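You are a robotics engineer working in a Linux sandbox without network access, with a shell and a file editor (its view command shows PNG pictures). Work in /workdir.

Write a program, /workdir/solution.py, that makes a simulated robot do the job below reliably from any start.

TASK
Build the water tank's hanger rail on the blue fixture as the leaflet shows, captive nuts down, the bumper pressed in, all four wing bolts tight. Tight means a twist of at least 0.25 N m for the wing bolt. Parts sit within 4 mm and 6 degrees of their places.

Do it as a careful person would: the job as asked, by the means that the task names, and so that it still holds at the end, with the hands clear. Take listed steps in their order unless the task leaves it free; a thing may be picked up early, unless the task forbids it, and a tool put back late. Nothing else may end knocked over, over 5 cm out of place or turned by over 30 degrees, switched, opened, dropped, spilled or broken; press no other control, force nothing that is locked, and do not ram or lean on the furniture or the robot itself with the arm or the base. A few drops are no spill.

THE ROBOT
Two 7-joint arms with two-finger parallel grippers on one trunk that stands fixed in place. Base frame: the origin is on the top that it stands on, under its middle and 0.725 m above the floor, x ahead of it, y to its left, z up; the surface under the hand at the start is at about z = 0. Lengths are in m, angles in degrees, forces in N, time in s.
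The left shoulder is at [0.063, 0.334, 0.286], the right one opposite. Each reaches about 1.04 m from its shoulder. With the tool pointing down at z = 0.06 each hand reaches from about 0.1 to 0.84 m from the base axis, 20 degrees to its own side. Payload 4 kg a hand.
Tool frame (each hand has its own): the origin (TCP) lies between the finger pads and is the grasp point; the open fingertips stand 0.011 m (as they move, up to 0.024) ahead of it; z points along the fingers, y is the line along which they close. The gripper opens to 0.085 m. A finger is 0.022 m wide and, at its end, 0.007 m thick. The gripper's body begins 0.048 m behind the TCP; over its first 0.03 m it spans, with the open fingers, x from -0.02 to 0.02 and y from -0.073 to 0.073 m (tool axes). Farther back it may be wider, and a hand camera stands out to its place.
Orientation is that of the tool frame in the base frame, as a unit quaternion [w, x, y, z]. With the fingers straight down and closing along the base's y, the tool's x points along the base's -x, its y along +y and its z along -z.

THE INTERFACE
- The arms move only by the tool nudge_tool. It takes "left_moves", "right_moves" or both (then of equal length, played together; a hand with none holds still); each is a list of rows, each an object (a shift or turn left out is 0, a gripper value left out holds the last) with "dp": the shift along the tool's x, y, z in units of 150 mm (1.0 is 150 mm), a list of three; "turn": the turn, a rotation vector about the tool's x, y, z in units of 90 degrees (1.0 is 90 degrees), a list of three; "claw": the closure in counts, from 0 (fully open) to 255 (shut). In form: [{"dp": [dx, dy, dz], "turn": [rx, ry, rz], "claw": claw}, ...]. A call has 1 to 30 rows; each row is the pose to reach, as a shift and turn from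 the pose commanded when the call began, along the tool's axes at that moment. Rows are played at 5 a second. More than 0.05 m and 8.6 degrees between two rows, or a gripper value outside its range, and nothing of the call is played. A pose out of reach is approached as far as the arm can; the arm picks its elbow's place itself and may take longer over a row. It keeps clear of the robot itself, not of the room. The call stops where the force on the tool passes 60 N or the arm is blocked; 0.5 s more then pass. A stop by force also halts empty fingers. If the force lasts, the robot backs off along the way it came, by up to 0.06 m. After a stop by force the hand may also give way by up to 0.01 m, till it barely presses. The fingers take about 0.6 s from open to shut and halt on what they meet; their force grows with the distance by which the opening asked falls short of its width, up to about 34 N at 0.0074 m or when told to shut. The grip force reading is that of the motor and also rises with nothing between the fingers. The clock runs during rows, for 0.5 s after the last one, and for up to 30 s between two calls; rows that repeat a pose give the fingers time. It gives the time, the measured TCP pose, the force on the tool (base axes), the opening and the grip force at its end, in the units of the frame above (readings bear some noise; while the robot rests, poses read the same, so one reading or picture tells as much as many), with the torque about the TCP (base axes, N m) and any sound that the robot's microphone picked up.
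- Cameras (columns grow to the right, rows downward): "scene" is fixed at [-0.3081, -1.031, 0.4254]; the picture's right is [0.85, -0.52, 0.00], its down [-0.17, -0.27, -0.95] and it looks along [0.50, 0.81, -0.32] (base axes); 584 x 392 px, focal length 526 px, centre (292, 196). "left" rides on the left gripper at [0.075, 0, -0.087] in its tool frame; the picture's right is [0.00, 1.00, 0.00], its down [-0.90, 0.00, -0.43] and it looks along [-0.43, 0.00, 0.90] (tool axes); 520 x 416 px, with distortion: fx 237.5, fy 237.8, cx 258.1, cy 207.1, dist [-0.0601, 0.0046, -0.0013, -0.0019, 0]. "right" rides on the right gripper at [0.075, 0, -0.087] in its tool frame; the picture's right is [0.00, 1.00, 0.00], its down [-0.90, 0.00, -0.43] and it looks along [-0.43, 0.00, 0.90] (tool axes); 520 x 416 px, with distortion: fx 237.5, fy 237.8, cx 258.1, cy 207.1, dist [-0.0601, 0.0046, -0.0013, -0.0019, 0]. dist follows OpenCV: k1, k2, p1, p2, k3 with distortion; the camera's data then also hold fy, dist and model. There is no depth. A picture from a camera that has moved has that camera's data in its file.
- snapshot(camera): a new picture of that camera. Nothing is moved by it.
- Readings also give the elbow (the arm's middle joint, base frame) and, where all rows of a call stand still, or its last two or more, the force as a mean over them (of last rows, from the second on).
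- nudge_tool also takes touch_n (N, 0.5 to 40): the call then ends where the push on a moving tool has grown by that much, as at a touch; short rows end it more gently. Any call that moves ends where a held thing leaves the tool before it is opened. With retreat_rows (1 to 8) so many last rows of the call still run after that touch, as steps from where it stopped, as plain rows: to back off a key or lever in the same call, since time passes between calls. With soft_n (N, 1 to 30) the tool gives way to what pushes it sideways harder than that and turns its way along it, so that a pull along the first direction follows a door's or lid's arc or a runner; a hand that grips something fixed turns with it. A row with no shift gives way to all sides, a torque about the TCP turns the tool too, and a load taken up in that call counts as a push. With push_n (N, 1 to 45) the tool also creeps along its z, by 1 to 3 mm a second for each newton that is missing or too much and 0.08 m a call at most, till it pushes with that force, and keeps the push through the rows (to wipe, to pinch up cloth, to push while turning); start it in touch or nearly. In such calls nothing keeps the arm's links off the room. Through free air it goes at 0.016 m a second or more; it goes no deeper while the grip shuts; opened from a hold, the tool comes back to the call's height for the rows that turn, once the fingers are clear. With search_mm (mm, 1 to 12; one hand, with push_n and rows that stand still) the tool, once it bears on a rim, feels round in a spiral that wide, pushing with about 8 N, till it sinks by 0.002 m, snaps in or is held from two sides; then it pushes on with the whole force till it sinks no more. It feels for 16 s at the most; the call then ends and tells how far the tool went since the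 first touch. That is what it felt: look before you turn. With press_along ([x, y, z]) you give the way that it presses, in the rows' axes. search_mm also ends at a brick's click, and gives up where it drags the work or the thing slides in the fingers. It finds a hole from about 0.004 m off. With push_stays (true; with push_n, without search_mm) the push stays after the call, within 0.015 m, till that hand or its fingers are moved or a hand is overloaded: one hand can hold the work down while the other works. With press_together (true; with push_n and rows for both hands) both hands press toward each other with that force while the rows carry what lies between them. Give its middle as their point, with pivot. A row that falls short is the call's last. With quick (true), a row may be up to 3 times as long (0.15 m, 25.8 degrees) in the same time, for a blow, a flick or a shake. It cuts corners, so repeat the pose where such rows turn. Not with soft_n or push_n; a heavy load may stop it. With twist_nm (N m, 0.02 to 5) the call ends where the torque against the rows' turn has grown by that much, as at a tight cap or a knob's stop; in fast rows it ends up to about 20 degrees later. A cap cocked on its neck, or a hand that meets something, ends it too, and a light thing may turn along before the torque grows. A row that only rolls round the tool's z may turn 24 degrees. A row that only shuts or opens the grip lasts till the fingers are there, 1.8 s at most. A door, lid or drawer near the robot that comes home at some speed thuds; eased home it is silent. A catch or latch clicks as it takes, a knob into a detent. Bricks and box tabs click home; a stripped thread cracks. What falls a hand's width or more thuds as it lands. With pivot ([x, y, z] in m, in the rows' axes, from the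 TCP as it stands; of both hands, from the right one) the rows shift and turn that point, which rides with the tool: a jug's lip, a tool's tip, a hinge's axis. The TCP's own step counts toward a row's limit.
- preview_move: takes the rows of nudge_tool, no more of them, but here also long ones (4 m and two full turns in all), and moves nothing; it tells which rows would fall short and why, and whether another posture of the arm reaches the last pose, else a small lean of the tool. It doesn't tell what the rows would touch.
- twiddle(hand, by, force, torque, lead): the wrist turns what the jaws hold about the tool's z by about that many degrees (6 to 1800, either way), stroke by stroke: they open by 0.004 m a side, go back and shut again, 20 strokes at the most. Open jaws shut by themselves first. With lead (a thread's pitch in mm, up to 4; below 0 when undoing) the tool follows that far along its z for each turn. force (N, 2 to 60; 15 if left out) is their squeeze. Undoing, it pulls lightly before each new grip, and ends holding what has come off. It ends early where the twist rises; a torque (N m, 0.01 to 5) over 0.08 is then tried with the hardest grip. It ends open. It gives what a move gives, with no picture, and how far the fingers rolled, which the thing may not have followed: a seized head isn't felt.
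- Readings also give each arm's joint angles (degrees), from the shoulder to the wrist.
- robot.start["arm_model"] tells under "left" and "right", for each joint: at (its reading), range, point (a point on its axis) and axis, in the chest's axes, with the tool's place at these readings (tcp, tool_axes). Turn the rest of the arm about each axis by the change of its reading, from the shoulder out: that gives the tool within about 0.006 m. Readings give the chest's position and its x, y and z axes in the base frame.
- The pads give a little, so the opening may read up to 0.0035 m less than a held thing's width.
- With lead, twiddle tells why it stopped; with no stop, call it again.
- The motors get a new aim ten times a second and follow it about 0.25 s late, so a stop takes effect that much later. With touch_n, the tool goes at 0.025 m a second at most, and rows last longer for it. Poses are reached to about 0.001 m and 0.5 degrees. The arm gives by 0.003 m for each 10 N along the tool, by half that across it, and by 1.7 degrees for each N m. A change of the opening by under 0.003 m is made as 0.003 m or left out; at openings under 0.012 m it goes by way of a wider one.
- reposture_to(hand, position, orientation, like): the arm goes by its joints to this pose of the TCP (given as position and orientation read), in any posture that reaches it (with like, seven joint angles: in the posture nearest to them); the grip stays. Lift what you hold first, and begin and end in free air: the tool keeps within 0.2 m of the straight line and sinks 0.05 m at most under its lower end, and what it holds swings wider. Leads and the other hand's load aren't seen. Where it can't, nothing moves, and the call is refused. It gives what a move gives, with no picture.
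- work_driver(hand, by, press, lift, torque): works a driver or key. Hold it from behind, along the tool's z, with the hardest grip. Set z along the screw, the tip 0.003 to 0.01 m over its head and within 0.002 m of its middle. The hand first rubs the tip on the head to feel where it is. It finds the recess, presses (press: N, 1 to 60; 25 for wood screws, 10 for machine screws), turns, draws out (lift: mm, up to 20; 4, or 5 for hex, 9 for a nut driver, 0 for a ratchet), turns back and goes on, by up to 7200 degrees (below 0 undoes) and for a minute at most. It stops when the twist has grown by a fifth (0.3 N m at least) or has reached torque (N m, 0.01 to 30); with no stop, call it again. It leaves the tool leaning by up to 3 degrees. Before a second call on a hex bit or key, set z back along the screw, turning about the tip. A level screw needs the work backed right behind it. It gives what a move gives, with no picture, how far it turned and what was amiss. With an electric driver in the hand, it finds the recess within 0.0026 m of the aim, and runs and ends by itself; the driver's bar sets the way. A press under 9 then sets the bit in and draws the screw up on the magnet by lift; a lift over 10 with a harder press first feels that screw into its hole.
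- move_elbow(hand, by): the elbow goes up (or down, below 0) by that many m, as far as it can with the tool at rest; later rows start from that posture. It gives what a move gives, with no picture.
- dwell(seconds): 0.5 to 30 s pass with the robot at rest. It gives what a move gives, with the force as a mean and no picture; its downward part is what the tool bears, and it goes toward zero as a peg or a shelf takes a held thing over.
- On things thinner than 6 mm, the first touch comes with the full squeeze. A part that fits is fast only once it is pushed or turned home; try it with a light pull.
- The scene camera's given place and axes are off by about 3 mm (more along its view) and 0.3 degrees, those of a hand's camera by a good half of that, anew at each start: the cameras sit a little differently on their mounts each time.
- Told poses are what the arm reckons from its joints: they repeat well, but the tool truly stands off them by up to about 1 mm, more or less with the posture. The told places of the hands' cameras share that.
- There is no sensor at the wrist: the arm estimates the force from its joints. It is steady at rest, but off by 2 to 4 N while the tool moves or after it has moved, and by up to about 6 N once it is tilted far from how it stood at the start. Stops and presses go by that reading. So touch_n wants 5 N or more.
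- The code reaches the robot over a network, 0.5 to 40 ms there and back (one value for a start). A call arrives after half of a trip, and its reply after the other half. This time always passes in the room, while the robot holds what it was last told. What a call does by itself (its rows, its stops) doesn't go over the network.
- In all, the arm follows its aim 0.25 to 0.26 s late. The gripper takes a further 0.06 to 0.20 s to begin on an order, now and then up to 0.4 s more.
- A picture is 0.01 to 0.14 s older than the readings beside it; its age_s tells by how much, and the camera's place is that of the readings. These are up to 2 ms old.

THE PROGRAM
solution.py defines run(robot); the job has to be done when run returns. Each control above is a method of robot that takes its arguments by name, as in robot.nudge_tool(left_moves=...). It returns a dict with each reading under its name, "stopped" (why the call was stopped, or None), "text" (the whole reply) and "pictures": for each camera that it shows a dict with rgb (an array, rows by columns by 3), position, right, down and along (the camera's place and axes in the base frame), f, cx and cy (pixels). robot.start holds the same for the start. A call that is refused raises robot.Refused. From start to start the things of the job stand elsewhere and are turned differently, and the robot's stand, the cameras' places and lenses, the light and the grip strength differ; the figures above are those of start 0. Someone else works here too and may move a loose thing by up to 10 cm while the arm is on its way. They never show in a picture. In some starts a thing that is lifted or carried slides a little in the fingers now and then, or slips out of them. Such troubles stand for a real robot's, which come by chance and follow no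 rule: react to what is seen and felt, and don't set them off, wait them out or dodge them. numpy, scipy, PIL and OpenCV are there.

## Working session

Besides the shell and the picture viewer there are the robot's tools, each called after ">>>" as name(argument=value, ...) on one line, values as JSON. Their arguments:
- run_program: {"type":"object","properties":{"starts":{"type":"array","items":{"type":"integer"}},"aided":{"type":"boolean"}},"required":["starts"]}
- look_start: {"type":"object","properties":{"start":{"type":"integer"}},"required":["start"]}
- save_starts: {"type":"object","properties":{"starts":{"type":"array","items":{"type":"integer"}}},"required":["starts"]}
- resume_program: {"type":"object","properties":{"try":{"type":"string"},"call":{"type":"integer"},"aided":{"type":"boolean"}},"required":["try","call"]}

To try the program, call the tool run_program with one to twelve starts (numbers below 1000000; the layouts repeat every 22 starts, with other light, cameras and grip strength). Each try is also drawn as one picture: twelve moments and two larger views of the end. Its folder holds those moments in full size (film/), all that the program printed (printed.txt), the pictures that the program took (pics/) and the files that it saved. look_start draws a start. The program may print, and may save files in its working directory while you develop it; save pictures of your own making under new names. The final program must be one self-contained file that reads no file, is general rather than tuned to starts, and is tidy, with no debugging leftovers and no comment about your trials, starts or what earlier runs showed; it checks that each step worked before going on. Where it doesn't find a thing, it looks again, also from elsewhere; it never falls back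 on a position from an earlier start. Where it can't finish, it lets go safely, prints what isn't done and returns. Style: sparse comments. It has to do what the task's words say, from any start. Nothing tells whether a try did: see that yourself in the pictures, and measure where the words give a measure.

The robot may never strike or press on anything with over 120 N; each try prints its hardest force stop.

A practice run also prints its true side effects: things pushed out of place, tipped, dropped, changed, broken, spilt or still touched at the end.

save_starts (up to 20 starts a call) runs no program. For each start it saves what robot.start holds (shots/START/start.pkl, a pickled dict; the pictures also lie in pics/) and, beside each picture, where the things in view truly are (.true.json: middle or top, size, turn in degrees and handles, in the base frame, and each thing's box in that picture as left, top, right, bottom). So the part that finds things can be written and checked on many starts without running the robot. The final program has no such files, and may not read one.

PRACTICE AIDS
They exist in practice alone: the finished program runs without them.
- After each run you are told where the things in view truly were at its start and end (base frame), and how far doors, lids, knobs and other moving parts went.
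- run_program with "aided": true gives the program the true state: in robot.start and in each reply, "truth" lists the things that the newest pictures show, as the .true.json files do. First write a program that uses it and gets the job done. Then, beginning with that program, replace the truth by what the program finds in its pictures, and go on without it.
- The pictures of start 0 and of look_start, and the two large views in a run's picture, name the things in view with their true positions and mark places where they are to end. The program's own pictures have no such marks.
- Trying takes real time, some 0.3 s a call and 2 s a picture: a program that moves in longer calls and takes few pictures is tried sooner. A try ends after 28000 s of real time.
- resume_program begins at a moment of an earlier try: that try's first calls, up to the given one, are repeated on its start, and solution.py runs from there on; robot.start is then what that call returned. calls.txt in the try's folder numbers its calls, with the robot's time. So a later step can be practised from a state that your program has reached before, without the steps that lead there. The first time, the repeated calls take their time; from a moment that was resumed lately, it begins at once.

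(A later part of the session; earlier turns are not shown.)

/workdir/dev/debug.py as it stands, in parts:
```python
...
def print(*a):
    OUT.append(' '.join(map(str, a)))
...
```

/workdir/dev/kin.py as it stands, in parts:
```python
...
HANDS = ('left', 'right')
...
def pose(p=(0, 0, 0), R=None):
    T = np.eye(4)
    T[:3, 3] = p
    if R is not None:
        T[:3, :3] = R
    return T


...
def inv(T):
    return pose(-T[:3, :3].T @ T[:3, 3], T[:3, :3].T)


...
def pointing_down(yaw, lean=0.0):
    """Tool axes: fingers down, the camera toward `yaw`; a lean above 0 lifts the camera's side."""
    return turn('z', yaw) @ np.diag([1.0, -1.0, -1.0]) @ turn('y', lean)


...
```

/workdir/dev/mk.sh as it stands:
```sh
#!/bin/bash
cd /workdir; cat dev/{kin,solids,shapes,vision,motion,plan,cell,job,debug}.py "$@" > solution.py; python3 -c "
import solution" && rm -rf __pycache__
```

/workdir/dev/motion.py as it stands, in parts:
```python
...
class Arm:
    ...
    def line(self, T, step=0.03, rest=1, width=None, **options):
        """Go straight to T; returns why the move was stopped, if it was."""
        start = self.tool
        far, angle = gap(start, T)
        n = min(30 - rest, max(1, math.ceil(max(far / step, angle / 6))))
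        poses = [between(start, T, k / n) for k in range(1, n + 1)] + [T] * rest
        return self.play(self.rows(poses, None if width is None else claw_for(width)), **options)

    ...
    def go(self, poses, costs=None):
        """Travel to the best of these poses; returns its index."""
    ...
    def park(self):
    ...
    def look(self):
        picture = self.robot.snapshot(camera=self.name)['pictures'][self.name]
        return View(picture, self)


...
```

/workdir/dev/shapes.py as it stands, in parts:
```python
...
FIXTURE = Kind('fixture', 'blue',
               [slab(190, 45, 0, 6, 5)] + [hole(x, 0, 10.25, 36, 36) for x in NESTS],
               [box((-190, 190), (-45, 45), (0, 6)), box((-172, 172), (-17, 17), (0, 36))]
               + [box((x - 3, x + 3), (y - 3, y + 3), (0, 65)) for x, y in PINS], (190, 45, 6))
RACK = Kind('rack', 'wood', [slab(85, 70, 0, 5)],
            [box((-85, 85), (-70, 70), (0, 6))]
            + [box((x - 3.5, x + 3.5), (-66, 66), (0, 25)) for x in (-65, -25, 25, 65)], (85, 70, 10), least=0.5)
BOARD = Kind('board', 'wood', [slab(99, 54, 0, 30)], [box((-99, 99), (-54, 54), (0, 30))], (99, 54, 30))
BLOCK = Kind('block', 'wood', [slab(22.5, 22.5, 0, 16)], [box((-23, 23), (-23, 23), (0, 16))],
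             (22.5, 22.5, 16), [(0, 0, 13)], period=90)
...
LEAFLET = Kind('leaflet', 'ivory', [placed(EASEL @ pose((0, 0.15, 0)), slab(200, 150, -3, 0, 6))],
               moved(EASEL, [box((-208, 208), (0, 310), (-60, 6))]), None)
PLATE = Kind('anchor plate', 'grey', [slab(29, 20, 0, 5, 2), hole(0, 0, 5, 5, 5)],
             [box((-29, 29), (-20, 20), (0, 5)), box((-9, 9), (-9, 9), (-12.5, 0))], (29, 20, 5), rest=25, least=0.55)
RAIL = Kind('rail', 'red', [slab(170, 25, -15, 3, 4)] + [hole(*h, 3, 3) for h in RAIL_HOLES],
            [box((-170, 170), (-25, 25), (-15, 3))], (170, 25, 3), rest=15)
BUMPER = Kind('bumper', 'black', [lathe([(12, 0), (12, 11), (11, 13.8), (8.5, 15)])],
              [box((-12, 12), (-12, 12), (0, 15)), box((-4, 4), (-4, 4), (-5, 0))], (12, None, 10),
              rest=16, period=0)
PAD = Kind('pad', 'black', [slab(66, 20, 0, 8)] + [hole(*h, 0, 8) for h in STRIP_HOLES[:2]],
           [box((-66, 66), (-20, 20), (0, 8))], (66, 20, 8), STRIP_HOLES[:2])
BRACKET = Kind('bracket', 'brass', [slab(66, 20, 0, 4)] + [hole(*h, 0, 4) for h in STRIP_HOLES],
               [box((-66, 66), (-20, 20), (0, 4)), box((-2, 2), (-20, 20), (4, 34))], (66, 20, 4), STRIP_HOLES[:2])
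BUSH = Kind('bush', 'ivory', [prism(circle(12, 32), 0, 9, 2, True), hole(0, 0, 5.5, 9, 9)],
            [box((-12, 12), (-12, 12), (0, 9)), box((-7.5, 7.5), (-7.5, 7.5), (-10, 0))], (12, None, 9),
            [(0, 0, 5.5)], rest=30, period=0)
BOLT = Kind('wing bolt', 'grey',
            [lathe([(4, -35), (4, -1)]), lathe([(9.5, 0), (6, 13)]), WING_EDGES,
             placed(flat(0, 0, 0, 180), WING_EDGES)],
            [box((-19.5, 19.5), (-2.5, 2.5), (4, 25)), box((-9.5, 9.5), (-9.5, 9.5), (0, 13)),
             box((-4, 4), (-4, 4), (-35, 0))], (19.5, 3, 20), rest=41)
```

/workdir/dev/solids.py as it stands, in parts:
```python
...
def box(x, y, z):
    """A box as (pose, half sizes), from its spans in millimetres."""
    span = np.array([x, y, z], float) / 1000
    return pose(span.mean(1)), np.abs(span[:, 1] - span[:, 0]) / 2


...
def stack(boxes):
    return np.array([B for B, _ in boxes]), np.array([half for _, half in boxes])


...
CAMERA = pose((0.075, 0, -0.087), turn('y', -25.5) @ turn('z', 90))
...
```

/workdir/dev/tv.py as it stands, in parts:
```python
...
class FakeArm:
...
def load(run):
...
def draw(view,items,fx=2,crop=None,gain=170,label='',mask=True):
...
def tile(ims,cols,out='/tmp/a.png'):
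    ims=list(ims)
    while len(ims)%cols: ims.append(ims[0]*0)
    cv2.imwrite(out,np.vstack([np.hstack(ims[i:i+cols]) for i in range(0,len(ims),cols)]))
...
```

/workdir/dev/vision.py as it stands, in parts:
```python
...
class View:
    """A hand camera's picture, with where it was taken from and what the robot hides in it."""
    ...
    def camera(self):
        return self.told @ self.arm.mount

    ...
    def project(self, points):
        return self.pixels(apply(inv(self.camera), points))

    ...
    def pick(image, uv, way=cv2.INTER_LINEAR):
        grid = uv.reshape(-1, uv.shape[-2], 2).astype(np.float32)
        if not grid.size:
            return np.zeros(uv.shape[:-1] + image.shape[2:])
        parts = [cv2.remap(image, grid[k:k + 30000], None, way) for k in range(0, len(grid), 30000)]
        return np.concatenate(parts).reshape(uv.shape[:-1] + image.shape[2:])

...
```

```bash
cd /workdir; grep -n '^\*' runs/012_start21/out.txt | grep -v checkpoint | cut -d: -f2- | cut -c1-150 | head -150
```

```text
* [c46 p13] plan anchor plate left lean 0 grip 40 from (150.5 586.8 25.0|97.3 t0.0) to (210.2 80.0 36.0|-89.8 t0.0) cost 1.5
* [c51 p14] refit anchor plate (150.7 587.6 25.0|97.4 t0.0) d(0.1 0.8 0.0|0.0 0.0 0.1) met 0.84 truth-est[-0.7 -0.6 -0.3 y-0]
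* [c54 p15] refit anchor plate (150.6 587.5 25.0|97.4 t0.0) d(-0.1 -0.1 0.0|0.0 0.0 -0.0) met 0.96 truth-est[-0.6 -0.5 -0.3 y-0]
* [c57 p16] held anchor plate d(0.1 -0.8 -1.2|-0.4 -0.1 0.0) met 0.93 truth-est[-0.4 -0.9 -0.7 y-0]
* [c62 p17] held anchor plate d(-0.4 0.4 -0.8|0.2 0.0 0.0) met 0.93 truth-est[-0.5 0.2 -0.3 y0]
* [c62 p17] refit fixture (209.5 215.9 0.0|90.1 t0.0) d(-0.3 0.9 0.0|0.0 0.0 -0.0) met 1.00 
* [c64 p17] short 0.0048
* [c65 p17] short 0.0045
* [c68 p18] refit anchor plate (210.8 81.3 39.9|-90.3 t1.0) d(0.6 1.3 3.9|1.0 0.4 -0.4) met 0.94 truth-est[0.2 -0.4 0.9 y-1]
* [c68 p18] plan anchor plate left lean -12 grip 40 from (71.2 576.7 25.0|97.3 t0.0) to (209.9 170.0 36.0|-89.8 t0.0) cost 2.7
* [c74 p19] refit anchor plate (71.0 576.9 25.0|97.6 t0.0) d(-0.2 0.2 0.0|0.0 0.0 0.3) met 0.95 truth-est[0.0 0.1 -0.3 y-1]
* [c77 p20] refit anchor plate (71.3 577.4 25.0|97.1 t0.0) d(0.3 0.5 0.0|0.0 0.0 -0.5) met 0.96 truth-est[-0.3 -0.4 -0.3 y-0]
* [c80 p21] held anchor plate d(0.2 -0.4 -0.6|-1.1 -0.2 0.0) met 0.90 truth-est[-0.1 0.4 -0.2 y-1]
* [c85 p22] held anchor plate d(-0.8 0.1 -1.0|0.1 -0.0 0.0) met 1.00 truth-est[0.3 -0.6 -0.3 y-1]
* [c85 p22] refit fixture (209.6 215.4 0.0|90.1 t0.0) d(-0.2 0.4 0.0|0.0 0.0 -0.0) met 0.92 
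* [c87 p22] short 0.0050
* [c88 p22] short 0.0047
* [c91 p23] refit anchor plate (210.2 171.8 40.0|-89.7 t0.9) d(0.2 1.8 4.0|0.8 0.4 0.1) met 0.98 truth-est[0.9 -0.8 0.8 y-0]
* [c91 p23] plan anchor plate left lean -30 grip 40 from (161.9 497.6 25.0|97.3 t0.0) to (209.7 260.0 36.0|-89.8 t0.0) cost 4.4
* [c96 p24] refit anchor plate (161.7 497.1 25.0|97.1 t0.0) d(-0.2 -0.5 0.0|0.0 0.0 -0.2) met 0.98 truth-est[-0.7 0.9 -0.3 y-0]
* [c99 p25] refit anchor plate (161.9 498.0 25.0|96.3 t0.0) d(0.1 0.9 0.0|0.0 0.0 -0.8) met 0.77 truth-est[-0.9 0.0 -0.3 y1]
* [c102 p26] held anchor plate d(-0.1 -0.5 -0.8|-0.6 -0.1 -0.0) met 1.00 truth-est[-0.1 0.7 0.3 y-0]
* [c106 p27] held anchor plate d(-0.6 0.0 -0.8|0.3 0.0 -0.0) met 0.98 truth-est[-0.7 -1.0 0.0 y-0]
* [c106 p27] refit fixture (210.0 216.3 0.0|90.1 t0.0) d(0.1 1.4 0.0|0.0 0.0 -0.0) met 0.93 
* [c108 p27] short 0.0049
* [c109 p27] short 0.0039
* [c112 p28] refit anchor plate (210.6 260.8 40.3|-90.0 t1.0) d(0.9 0.8 4.3|-0.8 -0.4 -0.1) met 0.98 truth-est[0.4 -1.7 0.5 y-0]
* [c112 p28] plan anchor plate left lean -37 grip 40 from (82.6 487.4 25.0|97.3 t0.0) to (209.5 350.0 36.0|90.2 t0.0) cost 5.5
* [c117 p29] refit anchor plate (82.2 487.2 25.0|97.1 t0.0) d(-0.4 -0.3 0.0|0.0 0.0 -0.2) met 0.98 truth-est[-0.2 0.8 -0.3 y-0]
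* [c120 p30] refit anchor plate (82.2 487.8 25.0|97.1 t0.0) d(0.1 0.6 0.0|0.0 0.0 0.0) met 0.88 truth-est[-0.2 0.2 -0.3 y-0]
* [c123 p31] held anchor plate d(0.2 -0.3 -0.4|-0.9 -0.1 0.0) met 0.99 truth-est[-0.2 0.2 0.1 y0]
* [c127 p32] held anchor plate d(0.1 -0.8 -0.4|-1.7 -0.0 0.0) met 0.87 truth-est[-0.3 0.6 0.4 y-0]
* [c127 p32] refit fixture (210.4 212.4 0.0|90.2 t0.0) d(0.6 -2.5 0.0|0.0 0.0 0.0) met 0.87 
* [c129 p32] short 0.0047
* [c130 p32] short 0.0044
* [c133 p33] refit anchor plate (209.4 352.0 38.9|90.1 t0.2) d(-0.0 2.1 2.9|-0.2 0.1 -0.0) met 0.64 truth-est[-0.4 -3.0 1.8 y-0]
* [c133 p33] plan rail right lean 0 grip 50 from (351.8 247.9 15.0|83.0 t0.0) to (209.8 215.0 41.0|90.2 t0.0) cost 0.7
* [c140 p34] refit rail (351.9 249.1 15.0|82.9 t0.0) d(0.1 1.1 0.0|0.0 0.0 -0.1) met 0.87 truth-est[0.1 -0.1 0.0 y0]
* [c143 p35] refit rail (351.8 248.9 15.0|82.9 t0.0) d(-0.0 -0.2 0.0|0.0 0.0 0.1) met 0.80 truth-est[0.2 0.1 -0.0 y0]
* [c146 p36] held rail d(0.6 -0.3 -1.3|-0.1 0.0 0.0) met 0.93 truth-est[0.9 -0.4 0.3 y0]
* [c150 p37] held rail d(0.3 -0.6 -1.3|0.0 0.0 0.0) met 0.96 truth-est[0.6 -0.7 -0.0 y-0]
* [c150 p37] refit fixture (209.8 215.0 0.0|90.2 t0.0) d(0.0 0.0 0.0|0.0 0.0 -0.0) met 0.00 
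* [c152 p37] short 0.0050
* [c153 p37] short 0.0046
* [c156 p38] refit rail (210.6 214.0 44.4|90.1 t0.4) d(0.8 -1.0 3.4|0.1 -0.4 -0.1) met 0.91 truth-est[0.4 -0.0 1.6 y-0]
* [c156 p38] plan bumper right lean 0 grip 24 from (352.3 -234.1 16.0|0.0 t0.0) to (209.8 215.0 44.0|0.2 t0.0) cost 0.7
* [c161 p39] refit bumper (352.7 -233.4 16.0|0.0 t0.0) d(0.4 0.7 0.0|0.0 0.0 0.0) met 1.00 
* [c164 p40] refit bumper (352.7 -233.9 16.0|0.0 t0.0) d(-0.1 -0.6 0.0|0.0 0.0 0.0) met 0.85 
* [c167 p41] held bumper d(-0.2 -0.5 -0.2|-0.0 0.0 -0.0) met 0.50 
* [c171 p42] held bumper d(-0.2 -0.9 -1.0|0.3 -0.1 -0.0) met 0.41 
* [c171 p42] refit fixture (209.8 215.0 0.0|90.1 t0.0) d(0.0 0.0 0.0|0.0 0.0 -0.0) met 1.00 
* [c173 p42] short 0.0066
* [c174 p42] short 0.0045
* [c177 p43] refit bumper (209.6 213.3 44.5|0.2 t0.2) d(-0.2 -1.7 0.5|-0.1 -0.1 0.0) met 0.98 
* [c177 p43] plan pad left lean -12 grip 40 from (400.2 519.7 0.0|76.9 t0.0) to (210.1 125.0 44.0|-89.8 t0.0) cost 1.3
* [c184 p44] refit pad (399.9 518.5 0.0|77.0 t0.0) d(-0.3 -1.2 0.0|0.0 0.0 0.1) met 0.97 truth-est[0.1 1.5 0.0 y0]
* [c187 p45] refit pad (400.0 518.6 0.0|77.0 t0.0) d(0.1 0.1 0.0|0.0 0.0 -0.0) met 0.84 truth-est[-0.0 1.4 0.0 y0]
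* [c190 p46] held pad d(-0.4 -1.6 -3.3|-1.7 0.4 0.0) met 0.86 truth-est[-0.3 0.6 0.6 y0]
* [c194 p47] held pad d(-0.4 0.7 -1.9|4.5 -0.0 0.0) met 0.61 truth-est[-0.4 -1.5 -2.5 y0]
* [c194 p47] refit fixture (209.5 215.7 0.0|90.1 t0.0) d(-0.3 0.8 0.0|0.0 0.0 -0.0) met 1.00 
* [c196 p47] short 0.0071
* [c197 p47] short 0.0064
* [c200 p48] refit pad (209.5 124.9 47.8|-89.6 t0.3) d(-0.6 -0.1 3.8|0.2 -0.2 0.2) met 0.98 truth-est[0.5 -0.9 1.2 y-0]
* [c200 p48] plan pad left lean -37 grip 40 from (293.5 546.7 0.0|107.2 t0.0) to (209.6 305.0 44.0|90.2 t0.0) cost 5.3
* [c205 p49] refit pad (293.6 549.6 0.0|107.2 t0.0) d(0.1 2.9 0.0|0.0 0.0 -0.0) met 0.91 truth-est[0.4 -0.6 0.0 y-0]
* [c208 p50] refit pad (293.5 549.5 0.0|107.2 t0.0) d(-0.1 -0.1 0.0|0.0 0.0 -0.0) met 0.85 truth-est[0.5 -0.5 0.0 y-0]
* [c211 p51] held pad d(-1.5 2.6 -1.8|0.9 0.3 0.0) met 0.73 truth-est[0.1 -1.3 -0.4 y-0]
* [c215 p52] held pad d(-0.5 2.7 -1.9|0.9 0.0 0.0) met 0.74 truth-est[-0.4 -1.1 0.0 y-0]
* [c215 p52] refit fixture (209.4 215.0 0.0|90.1 t0.0) d(-0.4 -0.0 0.0|0.0 0.0 -0.0) met 1.00 
* [c217 p52] short 0.0048
* [c218 p52] short 0.0043
* [c221 p53] refit pad (209.4 305.5 48.6|90.0 t0.3) d(-0.2 0.5 4.6|0.1 -0.3 -0.2) met 0.93 truth-est[0.6 -1.5 0.4 y0]
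* [c221 p53] plan bracket right lean 0 grip 4 from (317.3 -96.2 0.0|95.3 t0.0) to (210.1 125.0 52.0|90.2 t0.0) cost 0.7
* [c227 p54] refit bracket (316.5 -96.3 0.0|95.4 t0.0) d(-0.8 -0.1 0.0|0.0 0.0 0.1) met 0.90 truth-est[-0.5 -0.7 0.0 y-0]
* [c230 p55] refit bracket (316.3 -96.7 0.0|95.2 t0.0) d(-0.2 -0.3 0.0|0.0 0.0 -0.2) met 0.80 truth-est[-0.3 -0.3 0.0 y-0]
* [c233 p56] held bracket d(0.4 0.4 -1.3|0.0 -0.3 -0.0) met 0.96 truth-est[-0.1 -0.6 0.3 y-0]
* [c237 p57] held bracket d(0.5 0.3 -1.5|-0.0 -0.6 0.0) met 0.95 truth-est[-0.2 -0.5 0.1 y0]
* [c237 p57] refit fixture (210.5 214.9 0.0|90.1 t0.0) d(0.6 -0.1 0.0|0.0 0.0 -0.1) met 0.99 
* [c239 p57] short 0.0053
* [c240 p57] short 0.0029
* [c243 p58] refit bracket (210.9 126.0 56.0|90.2 t1.5) d(0.9 1.1 4.0|0.1 1.5 0.1) met 0.86 truth-est[-1.4 0.0 1.0 y-0]
* [c243 p58] plan bracket right lean 0 grip 40 from (391.9 -88.9 0.0|100.9 t0.0) to (209.6 305.0 52.0|90.2 t0.0) cost 1.6
* [c247 p59] refit bracket (391.2 -89.9 0.0|100.9 t0.0) d(-0.7 -1.0 0.0|0.0 0.0 -0.0) met 0.79 truth-est[-0.2 -0.1 0.0 y0]
* [c250 p60] refit bracket (391.2 -89.8 0.0|100.9 t0.0) d(-0.1 0.2 0.0|0.0 0.0 -0.0) met 0.80 truth-est[-0.2 -0.2 0.0 y0]
* [c253 p61] held bracket d(0.5 0.3 -1.0|0.0 0.0 -0.0) met 0.96 truth-est[-0.2 0.5 0.6 y-0]
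* [c257 p62] held bracket d(0.4 0.3 -1.5|-0.5 0.0 0.0) met 0.95 truth-est[0.8 0.6 -0.0 y0]
* [c257 p62] refit fixture (210.3 215.2 0.0|90.1 t0.0) d(0.5 0.2 0.0|0.0 0.0 -0.0) met 1.00 
* [c259 p62] short 0.0050
* [c260 p62] short 0.0053
* [c263 p63] refit bracket (209.4 304.3 55.9|90.1 t0.1) d(-0.2 -0.7 3.9|0.1 0.0 -0.1) met 0.77 truth-est[0.6 -0.2 1.1 y-0]
* [c263 p63] plan bush right lean -12 grip 24 from (134.2 -75.7 30.0|92.4 t0.0) to (210.2 80.0 56.0|60.2 t0.0) cost 1.1
* [c267 p64] refit bush (135.3 -74.8 30.0|92.4 t0.0) d(1.2 1.0 0.0|0.0 0.0 -0.0) met 0.85 truth-est[-0.3 -1.2 0.5 y-0]
* [c270 p65] refit bush (135.1 -75.3 30.0|92.4 t0.0) d(-0.2 -0.6 0.0|0.0 0.0 0.0) met 0.75 truth-est[-0.1 -0.7 0.5 y-0]
* [c273 p66] held bush d(-0.8 0.0 -0.0|0.1 -0.4 -0.0) met 0.75 truth-est[-0.4 -1.0 0.9 y-7]
* [c277 p67] held bush d(-0.9 0.3 -0.5|-0.3 -1.2 -0.0) met 0.62 truth-est[-0.8 -0.7 1.0 y-7]
* [c277 p67] refit fixture (209.2 215.4 0.0|90.2 t0.0) d(-0.7 0.4 0.0|0.0 0.0 0.0) met 0.99 
* [c279 p67] short 0.0048
* [c280 p67] short 0.0042
* [c283 p68] refit bush (208.2 79.8 58.1|60.2 t1.0) d(-1.9 -0.2 2.1|0.9 0.4 0.0) met 0.95 truth-est[1.8 -0.8 3.4 y-6]
* [c283 p68] plan bush right lean -12 grip 24 from (136.5 -129.7 30.0|92.4 t0.0) to (209.9 170.0 56.0|45.2 t0.0) cost 1.2
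* [c287 p69] refit bush (137.3 -128.3 30.0|92.4 t0.0) d(0.8 1.4 0.0|0.0 0.0 -0.0) met 0.84 truth-est[-0.3 -0.7 0.5 y-0]
* [c290 p70] refit bush (137.3 -128.5 30.0|92.4 t0.0) d(0.0 -0.2 0.0|0.0 0.0 0.0) met 0.80 truth-est[-0.3 -0.5 0.5 y-0]
* [c293 p71] held bush d(-0.1 -0.4 -0.7|0.7 -0.4 -0.0) met 0.61 truth-est[0.0 -0.5 0.5 y-1]
* [c297 p72] held bush d(-0.3 -0.3 -0.2|0.1 -0.5 -0.0) met 0.78 truth-est[-1.0 -1.0 -0.3 y0]
* [c297 p72] refit fixture (209.2 214.1 0.0|90.1 t0.0) d(-0.6 -0.9 0.0|0.0 0.0 -0.0) met 1.00 
* [c299 p72] short 0.0144
* [c300 p72] short 0.0044
* [c303 p73] refit bush (209.4 168.9 57.2|45.2 t0.6) d(-0.5 -1.1 1.2|0.2 0.5 -0.0) met 0.93 truth-est[1.6 0.1 4.3 y-8]
* [c303 p73] plan bush right lean -22 grip 24 from (138.8 -183.6 30.0|92.4 t0.0) to (209.7 260.0 56.0|30.2 t0.0) cost 2.2
* [c307 p74] refit bush (139.4 -182.5 30.0|92.4 t0.0) d(0.6 1.1 0.0|0.0 0.0 -0.0) met 0.76 truth-est[-0.4 -0.5 0.5 y-0]
* [c310 p75] refit bush (139.6 -182.5 30.0|92.4 t0.0) d(0.3 0.0 0.0|0.0 0.0 0.0) met 0.65 truth-est[-0.6 -0.5 0.5 y-0]
* [c313 p76] held bush d(-0.3 -0.5 -0.7|-0.1 0.1 0.0) met 0.82 truth-est[-0.9 -0.7 -0.3 y-0]
* [c317 p77] held bush d(-0.2 0.2 -0.6|0.1 0.3 0.0) met 0.51 truth-est[-0.3 -0.1 -0.3 y-0]
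* [c317 p77] refit fixture (209.3 215.3 0.0|90.2 t0.0) d(-0.5 0.3 0.0|0.0 0.0 0.0) met 0.93 
* [c319 p77] short 0.0053
* [c320 p77] short 0.0039
* [c323 p78] refit bush (209.8 261.0 56.5|30.2 t0.3) d(0.1 1.0 0.5|0.2 0.3 0.0) met 0.92 truth-est[3.2 -2.0 5.0 y1]
* [c323 p78] plan bush left lean -22 grip 24 from (141.1 -237.6 30.0|92.4 t0.0) to (209.5 350.0 56.0|75.2 t0.0) cost 2.9
* [c331 p79] refit bush (140.4 -238.2 30.0|92.4 t0.0) d(-0.6 -0.6 0.0|0.0 0.0 -0.0) met 0.84 truth-est[0.6 1.2 0.5 y-0]
* [c334 p80] refit bush (140.7 -238.0 30.0|92.4 t0.0) d(0.3 0.2 0.0|0.0 0.0 0.0) met 0.76 truth-est[0.3 1.0 0.5 y-0]
* [c337 p81] held bush d(-0.8 -0.2 -0.7|-0.1 0.5 0.0) met 0.78 truth-est[0.5 0.7 -0.1 y-0]
* [c342 p82] held bush d(-0.5 -0.1 -0.8|0.0 -0.3 0.0) met 0.59 truth-est[1.2 0.4 0.2 y-0]
* [c342 p82] refit fixture (209.2 215.2 0.0|90.2 t0.0) d(-0.7 0.3 0.0|0.0 0.0 0.0) met 0.96 
* [c344 p82] short 0.0142
* [c345 p82] short 0.0041
* [c348 p83] refit bush (209.1 349.6 55.3|75.2 t1.0) d(-0.4 -0.4 -0.7|0.2 -1.0 0.0) met 0.46 truth-est[-2.1 0.4 6.2 y-6]
* [c348 p83] plan wing bolt left lean 0 grip 4 from (196.1 -73.1 41.0|92.4 t0.0) to (210.2 80.0 71.0|135.2 t0.0) cost 0.7
* [c352 p84] refit wing bolt (196.1 -72.6 41.0|92.5 t0.0) d(-0.0 0.5 0.0|0.0 0.0 0.1) met 0.69 truth-est[-0.1 -0.4 -0.0 y-1]
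* [c355 p85] refit wing bolt (195.6 -72.4 41.0|93.0 t0.0) d(-0.5 0.7 0.0|0.0 0.0 0.6) met 0.51 truth-est[0.4 -0.6 -0.0 y-1]
* [c358 p86] held wing bolt d(-0.1 -1.1 -0.7|2.0 0.1 0.0) met 0.75 truth-est[-0.3 -0.4 -0.1 y0]
* [c362 p87] held wing bolt d(0.6 -0.5 -0.5|1.8 1.8 0.0) met 0.68 truth-est[-0.7 0.2 -0.1 y-0]
* [c362 p87] refit fixture (208.8 215.3 0.0|90.1 t0.0) d(-1.0 0.3 0.0|0.0 0.0 -0.0) met 0.97 
* [c364 p87] short 0.0069
* [c365 p87] short 0.0068
* [c368 p88] refit wing bolt (209.8 81.8 71.9|134.4 t2.9) d(-0.4 1.8 0.9|-1.5 -2.5 -0.7) met 0.62 truth-est[1.0 -0.6 6.1 y-0]
* [c368 p88] plan wing bolt left lean -12 grip 4 from (198.4 -127.0 41.0|92.4 t0.0) to (209.9 170.0 71.0|135.2 t0.0) cost 1.0
* [c372 p89] refit wing bolt (198.4 -128.2 41.0|93.2 t0.0) d(0.0 -1.2 0.0|0.0 0.0 0.7) met 0.55 truth-est[0.6 1.2 -0.0 y-1]
* [c375 p90] refit wing bolt (198.1 -128.0 41.0|92.5 t0.0) d(-0.3 -1.0 0.0|0.0 0.0 0.0) met 0.55 truth-est[0.9 1.0 -0.0 y-0]
* [c378 p91] held wing bolt d(0.1 0.3 0.2|0.4 0.0 -0.0) met 0.65 truth-est[-0.1 0.4 0.3 y-0]
* [c382 p92] held wing bolt d(0.8 0.3 0.2|1.0 1.0 0.0) met 0.70 truth-est[0.3 0.2 -0.1 y0]
* [c382 p92] refit fixture (208.7 214.9 0.0|90.1 t0.0) d(-1.1 -0.1 0.0|0.0 0.0 -0.1) met 0.96 
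* [c384 p92] short 0.0067
* [c385 p92] short 0.0066
* [c388 p93] refit wing bolt (209.1 171.0 71.0|134.8 t2.7) d(-0.8 1.1 -0.0|1.1 2.5 -0.3) met 0.49 truth-est[2.1 -0.1 7.0 y0]
* [c388 p93] plan wing bolt right lean -12 grip 4 from (200.7 -181.0 41.0|92.4 t0.0) to (209.7 260.0 71.0|30.2 t0.0) cost 1.9
* [c394 p94] refit wing bolt (201.3 -182.3 41.0|92.6 t0.0) d(0.6 -1.3 0.0|0.0 0.0 0.1) met 0.64 truth-est[-0.3 1.3 -0.0 y-1]
* [c397 p95] refit wing bolt (201.3 -182.1 41.0|92.1 t0.0) d(0.6 -1.1 0.0|0.0 0.0 -0.3) met 0.49 truth-est[-0.3 1.1 -0.0 y-0]
* [c400 p96] held wing bolt d(0.3 -0.3 -0.7|0.4 0.0 0.0) met 0.63 truth-est[-0.6 0.1 -0.1 y-0]
* [c404 p97] held wing bolt d(0.8 0.3 -0.1|1.7 -2.9 0.0) met 0.48 truth-est[0.4 0.1 -0.5 y0]
* [c404 p97] refit fixture (209.3 215.7 0.0|90.1 t0.0) d(-0.5 0.8 0.0|0.0 0.0 -0.0) met 0.97 
```

View /workdir/runs/012_start21/film.png

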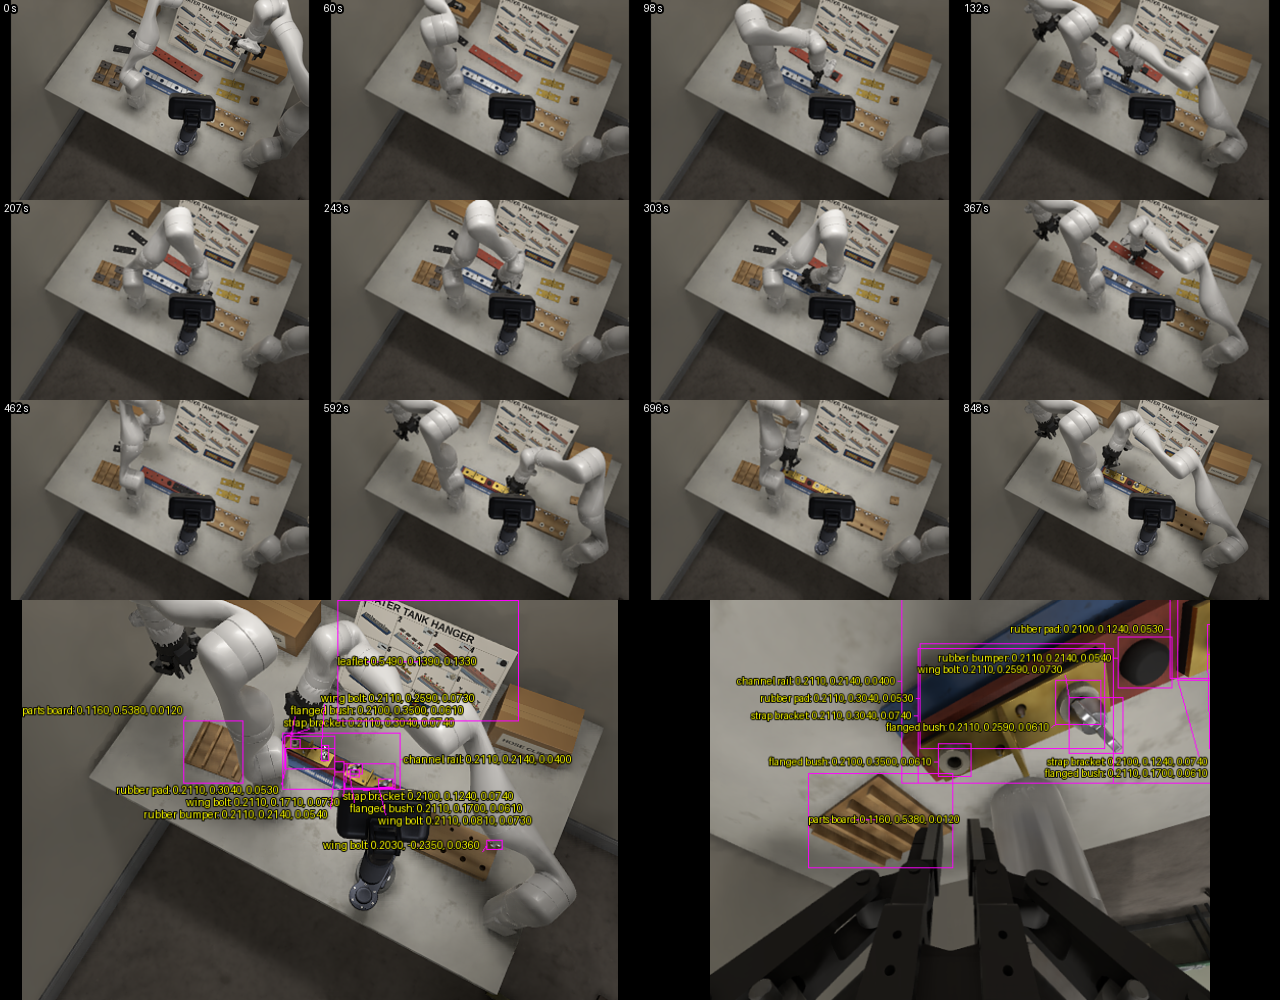

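```bash
cd /workdir; cat >> dev/tv.py <<'E'
KINDS = {k.name:k for k in [FIXTURE, RACK, BOARD, BLOCK, LEAFLET, PLATE, RAIL, BUMPER, PAD, BRACKET, BUSH, BOLT]}
def job(run):
    L=pickle.load(open(f'/workdir/runs/{run}/log.pkl','rb')); last={l['cam']:l for l in L}; out=[]
    arms={h:FakeArm(h) for h in HANDS}
    for l in L:
        a=arms[l['cam']]; a.tool=l['tool']; a.width=l['width']; a.white=last[l['cam']]['white']; a.mount=last[l['cam']]['mount']; a.load=l['load']
        v=View(l['picture'],a); v.fits=[(KINDS[n],T) for n,T in l['fits']]; v.log=l; out.append(v)
    return out
E
cat > dev/pv.py <<'E'
"""pv.py RUN "[idx]" scale cols [crop w,h] [nofit]: pictures of a job run with their fits"""
exec(open('/workdir/dev/tv.py').read())
V=job(sys.argv[1]); fx=float(sys.argv[3]); ims=[]
crop=eval(sys.argv[5]) if len(sys.argv)>5 else None
for i in eval(sys.argv[2]):
    ims.append(draw(V[i],[] if len(sys.argv)>6 else V[i].fits,fx,crop and ((260,crop[2] if len(crop)>2 else 215),*crop[:2]),label='p%d c%d'%(i,V[i].log['call']),mask=False))
tile(ims,int(sys.argv[4]))
E
python3 dev/pv.py 012_start21 "[17,18,27,28,33,37]" 2.2 3 "(290,290,170)" nofit
```

```text
(no output)
```

View /tmp/a.png

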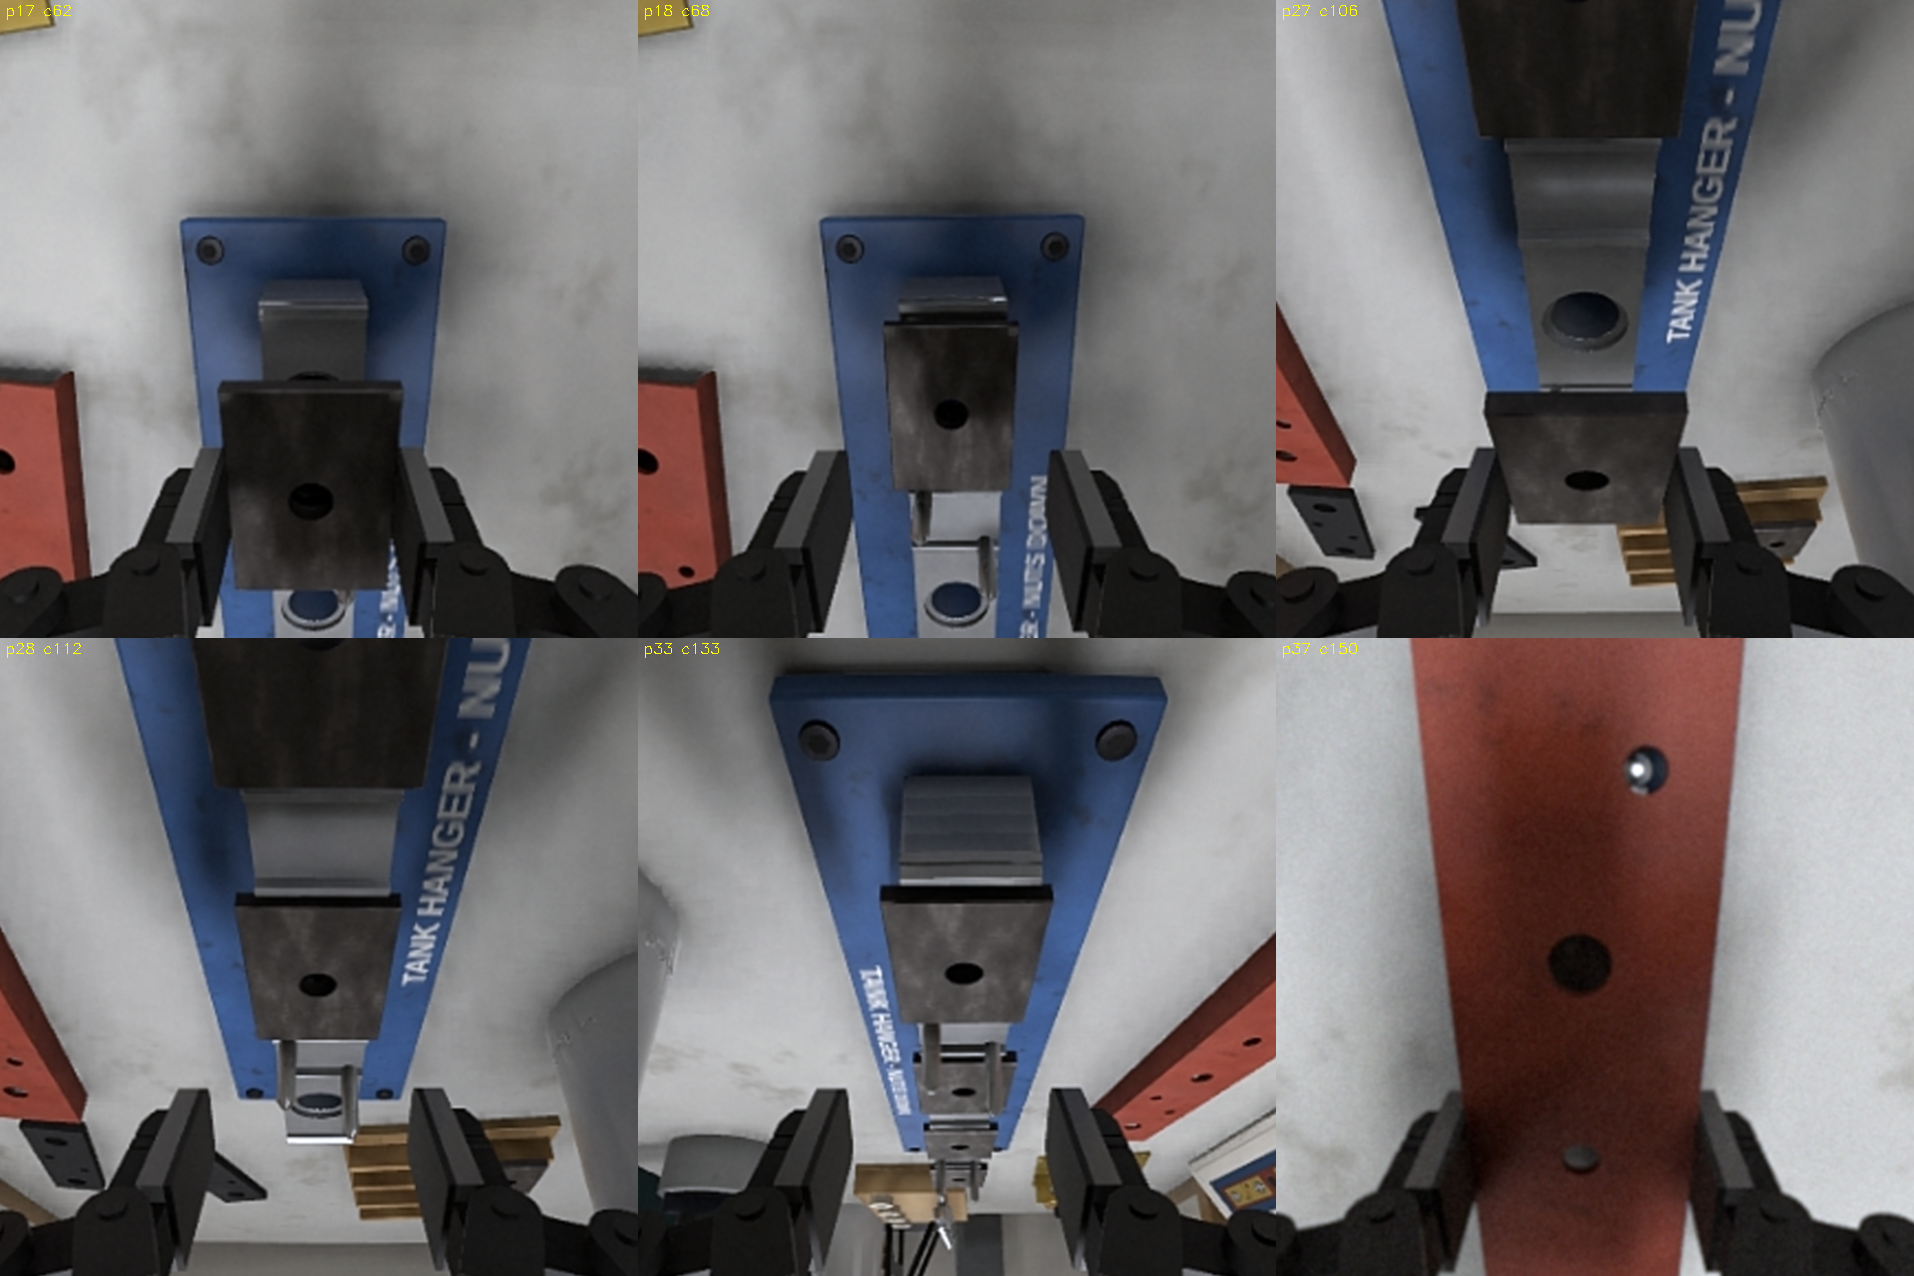

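```bash
cd /workdir; cat > /tmp/x.py <<'E'
RESUME = ('012_start21', 91)
def resumed(cell):
    L, R = cell.arms
    L.park()
    for y in (0.10, 0.215):
      for lean in (-25, -30):
        try:
            poses=[]
            for h in (0.16,0.18,0.2,0.22):
                Rm = pointing_down(0, lean) @ CAMERA[:3, :3]
                poses.append(pose(np.array([0.21,y,0.04]) - h * Rm[:, 2], Rm) @ inv(CAMERA))
            cell.slab = box((-300, 900), (-1200, 1200), (-100, 60))
            R.go(poses,[0,1,2,3]); R.look()
        except Trouble as e: print(e)
E
dev/mk.sh /tmp/x.py; grep -n "c91\|c90 \|c89 " runs/012_start21/out.txt | cut -c1-100; sed -n 88,93p runs/012_start21/calls.txt | cut -c1-120
```

```text
71:  c89 t256 nudge l  p[210.7, 168.5, 60.2] f[1.0, -1.0, 0.0] m[0.16, 0.29, -0.02] w49.6 g0  
72:  c90 t258 nudge l  p[210.6, 167.8, 105.3] f[2.0, -0.0, 0.0] m[0.05, 0.41, -0.01] w49.6 g0  
73:* [c91 p23] refit anchor plate (210.2 171.8 40.0|-89.7 t0.9) d(0.2 1.8 4.0|0.8 0.4 0.1) met 0.98 
75:* [c91 p23] plan anchor plate left lean -30 grip 40 from (161.9 497.6 25.0|97.3 t0.0) to (209.7 2
88 255.3 s nudge_tool
89 256.2 s nudge_tool
90 257.5 s nudge_tool
91 257.5 s snapshot
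92 258.8 s nudge_tool
93 259.7 s nudge_tool
```

>>> resume_program(try="012_start21", call=91)

```text
start 21: the program ran to its end; ended at 279 s after 15 calls; force stops 0; side effects: none; picture: runs/013_start21/film.png
truly, at the start (base frame, m): welded anchor plate middle [0.071, 0.577, 0.021], turned -83.0 degrees; welded anchor plate middle [0.082, 0.488, 0.021], turned -83.0 degrees; welded anchor plate middle [0.15, 0.587, 0.021], turned -83.0 degrees; welded anchor plate middle [0.161, 0.498, 0.021], turned -83.0 degrees; channel rail middle [0.352, 0.249, 0.009], turned -97.0 degrees; rubber pad middle [0.294, 0.549, 0.004], turned -73.0 degrees; strap bracket middle [0.316, -0.097, 0.017], turned -85.0 degrees; rubber pad middle [0.4, 0.52, 0.004], turned -103.0 degrees; strap bracket middle [0.391, -0.09, 0.017], turned -79.0 degrees; flanged bush middle [0.135, -0.076, 0.03], turned -88.0 degrees; flanged bush middle [0.137, -0.129, 0.03], turned -88.0 degrees; flanged bush middle [0.139, -0.183, 0.03], turned -88.0 degrees; flanged bush middle [0.141, -0.237, 0.03], turned -88.0 degrees; wing bolt middle [0.197, -0.073, 0.036], turned -88.0 degrees; wing bolt middle [0.199, -0.127, 0.036], turned -88.0 degrees; wing bolt middle [0.201, -0.181, 0.036], turned -88.0 degrees
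truly, at the end (base frame, m): welded anchor plate middle [0.211, 0.171, 0.037], turned 90.0 degrees; welded anchor plate middle [0.082, 0.488, 0.021], turned -83.0 degrees; welded anchor plate middle [0.211, 0.081, 0.037], turned 89.0 degrees; welded anchor plate middle [0.161, 0.498, 0.021], turned -83.0 degrees; channel rail middle [0.352, 0.249, 0.009], turned -97.0 degrees; rubber pad middle [0.294, 0.549, 0.004], turned -73.0 degrees; strap bracket middle [0.316, -0.097, 0.017], turned -85.0 degrees; rubber pad middle [0.4, 0.52, 0.004], turned -103.0 degrees; strap bracket middle [0.391, -0.09, 0.017], turned -79.0 degrees; flanged bush middle [0.135, -0.076, 0.03], turned -88.0 degrees; flanged bush middle [0.137, -0.129, 0.03], turned -88.0 degrees; flanged bush middle [0.139, -0.183, 0.03], turned -88.0 degrees; flanged bush middle [0.141, -0.237, 0.03], turned -88.0 degrees; wing bolt middle [0.197, -0.073, 0.036], turned -88.0 degrees; wing bolt middle [0.199, -0.127, 0.036], turned -88.0 degrees; wing bolt middle [0.201, -0.181, 0.036], turned -88.0 degrees
```

```bash
cd /workdir; cat > /tmp/t8.py <<'E'
exec(open('/workdir/dev/tv.py').read())
V=job('013_start21'); ims=[]
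for v,y0 in ((V[1],0.02),(V[3],0.13)):
  for x in (0.2105+0.0165,):
    res=0.0001
    y,z=np.meshgrid(np.arange(y0,y0+0.185,res),np.arange(0.075,0.01,-res))
    uv=v.project(np.stack([0*y+x,y,z],-1))
    a=np.clip(v.pick(v.rgb,uv,cv2.INTER_CUBIC)[:,:,::-1]**0.7*200,0,255); a=np.nan_to_num(a).astype(np.uint8).copy()
    for zz in range(10,76,5):
        r=int((0.075-zz/1000)/res)
        for c in range(0,a.shape[1],150): cv2.line(a,(c,r),(c+12,r),(0,255,0),1)
        cv2.putText(a,str(zz),(14,r+4),0,0.45,(0,255,255),1)
    ims.append(a[:640,:1840])
tile(ims,1)
print([ (np.round(v.camera[:3,3],3)) for v in V])
E
python3 /tmp/t8.py 2>/dev/null
```

```text
[array([0.334, 0.098, 0.142]), array([0.342, 0.099, 0.131]), array([0.333, 0.214, 0.142]), array([0.342, 0.214, 0.13 ])]
```

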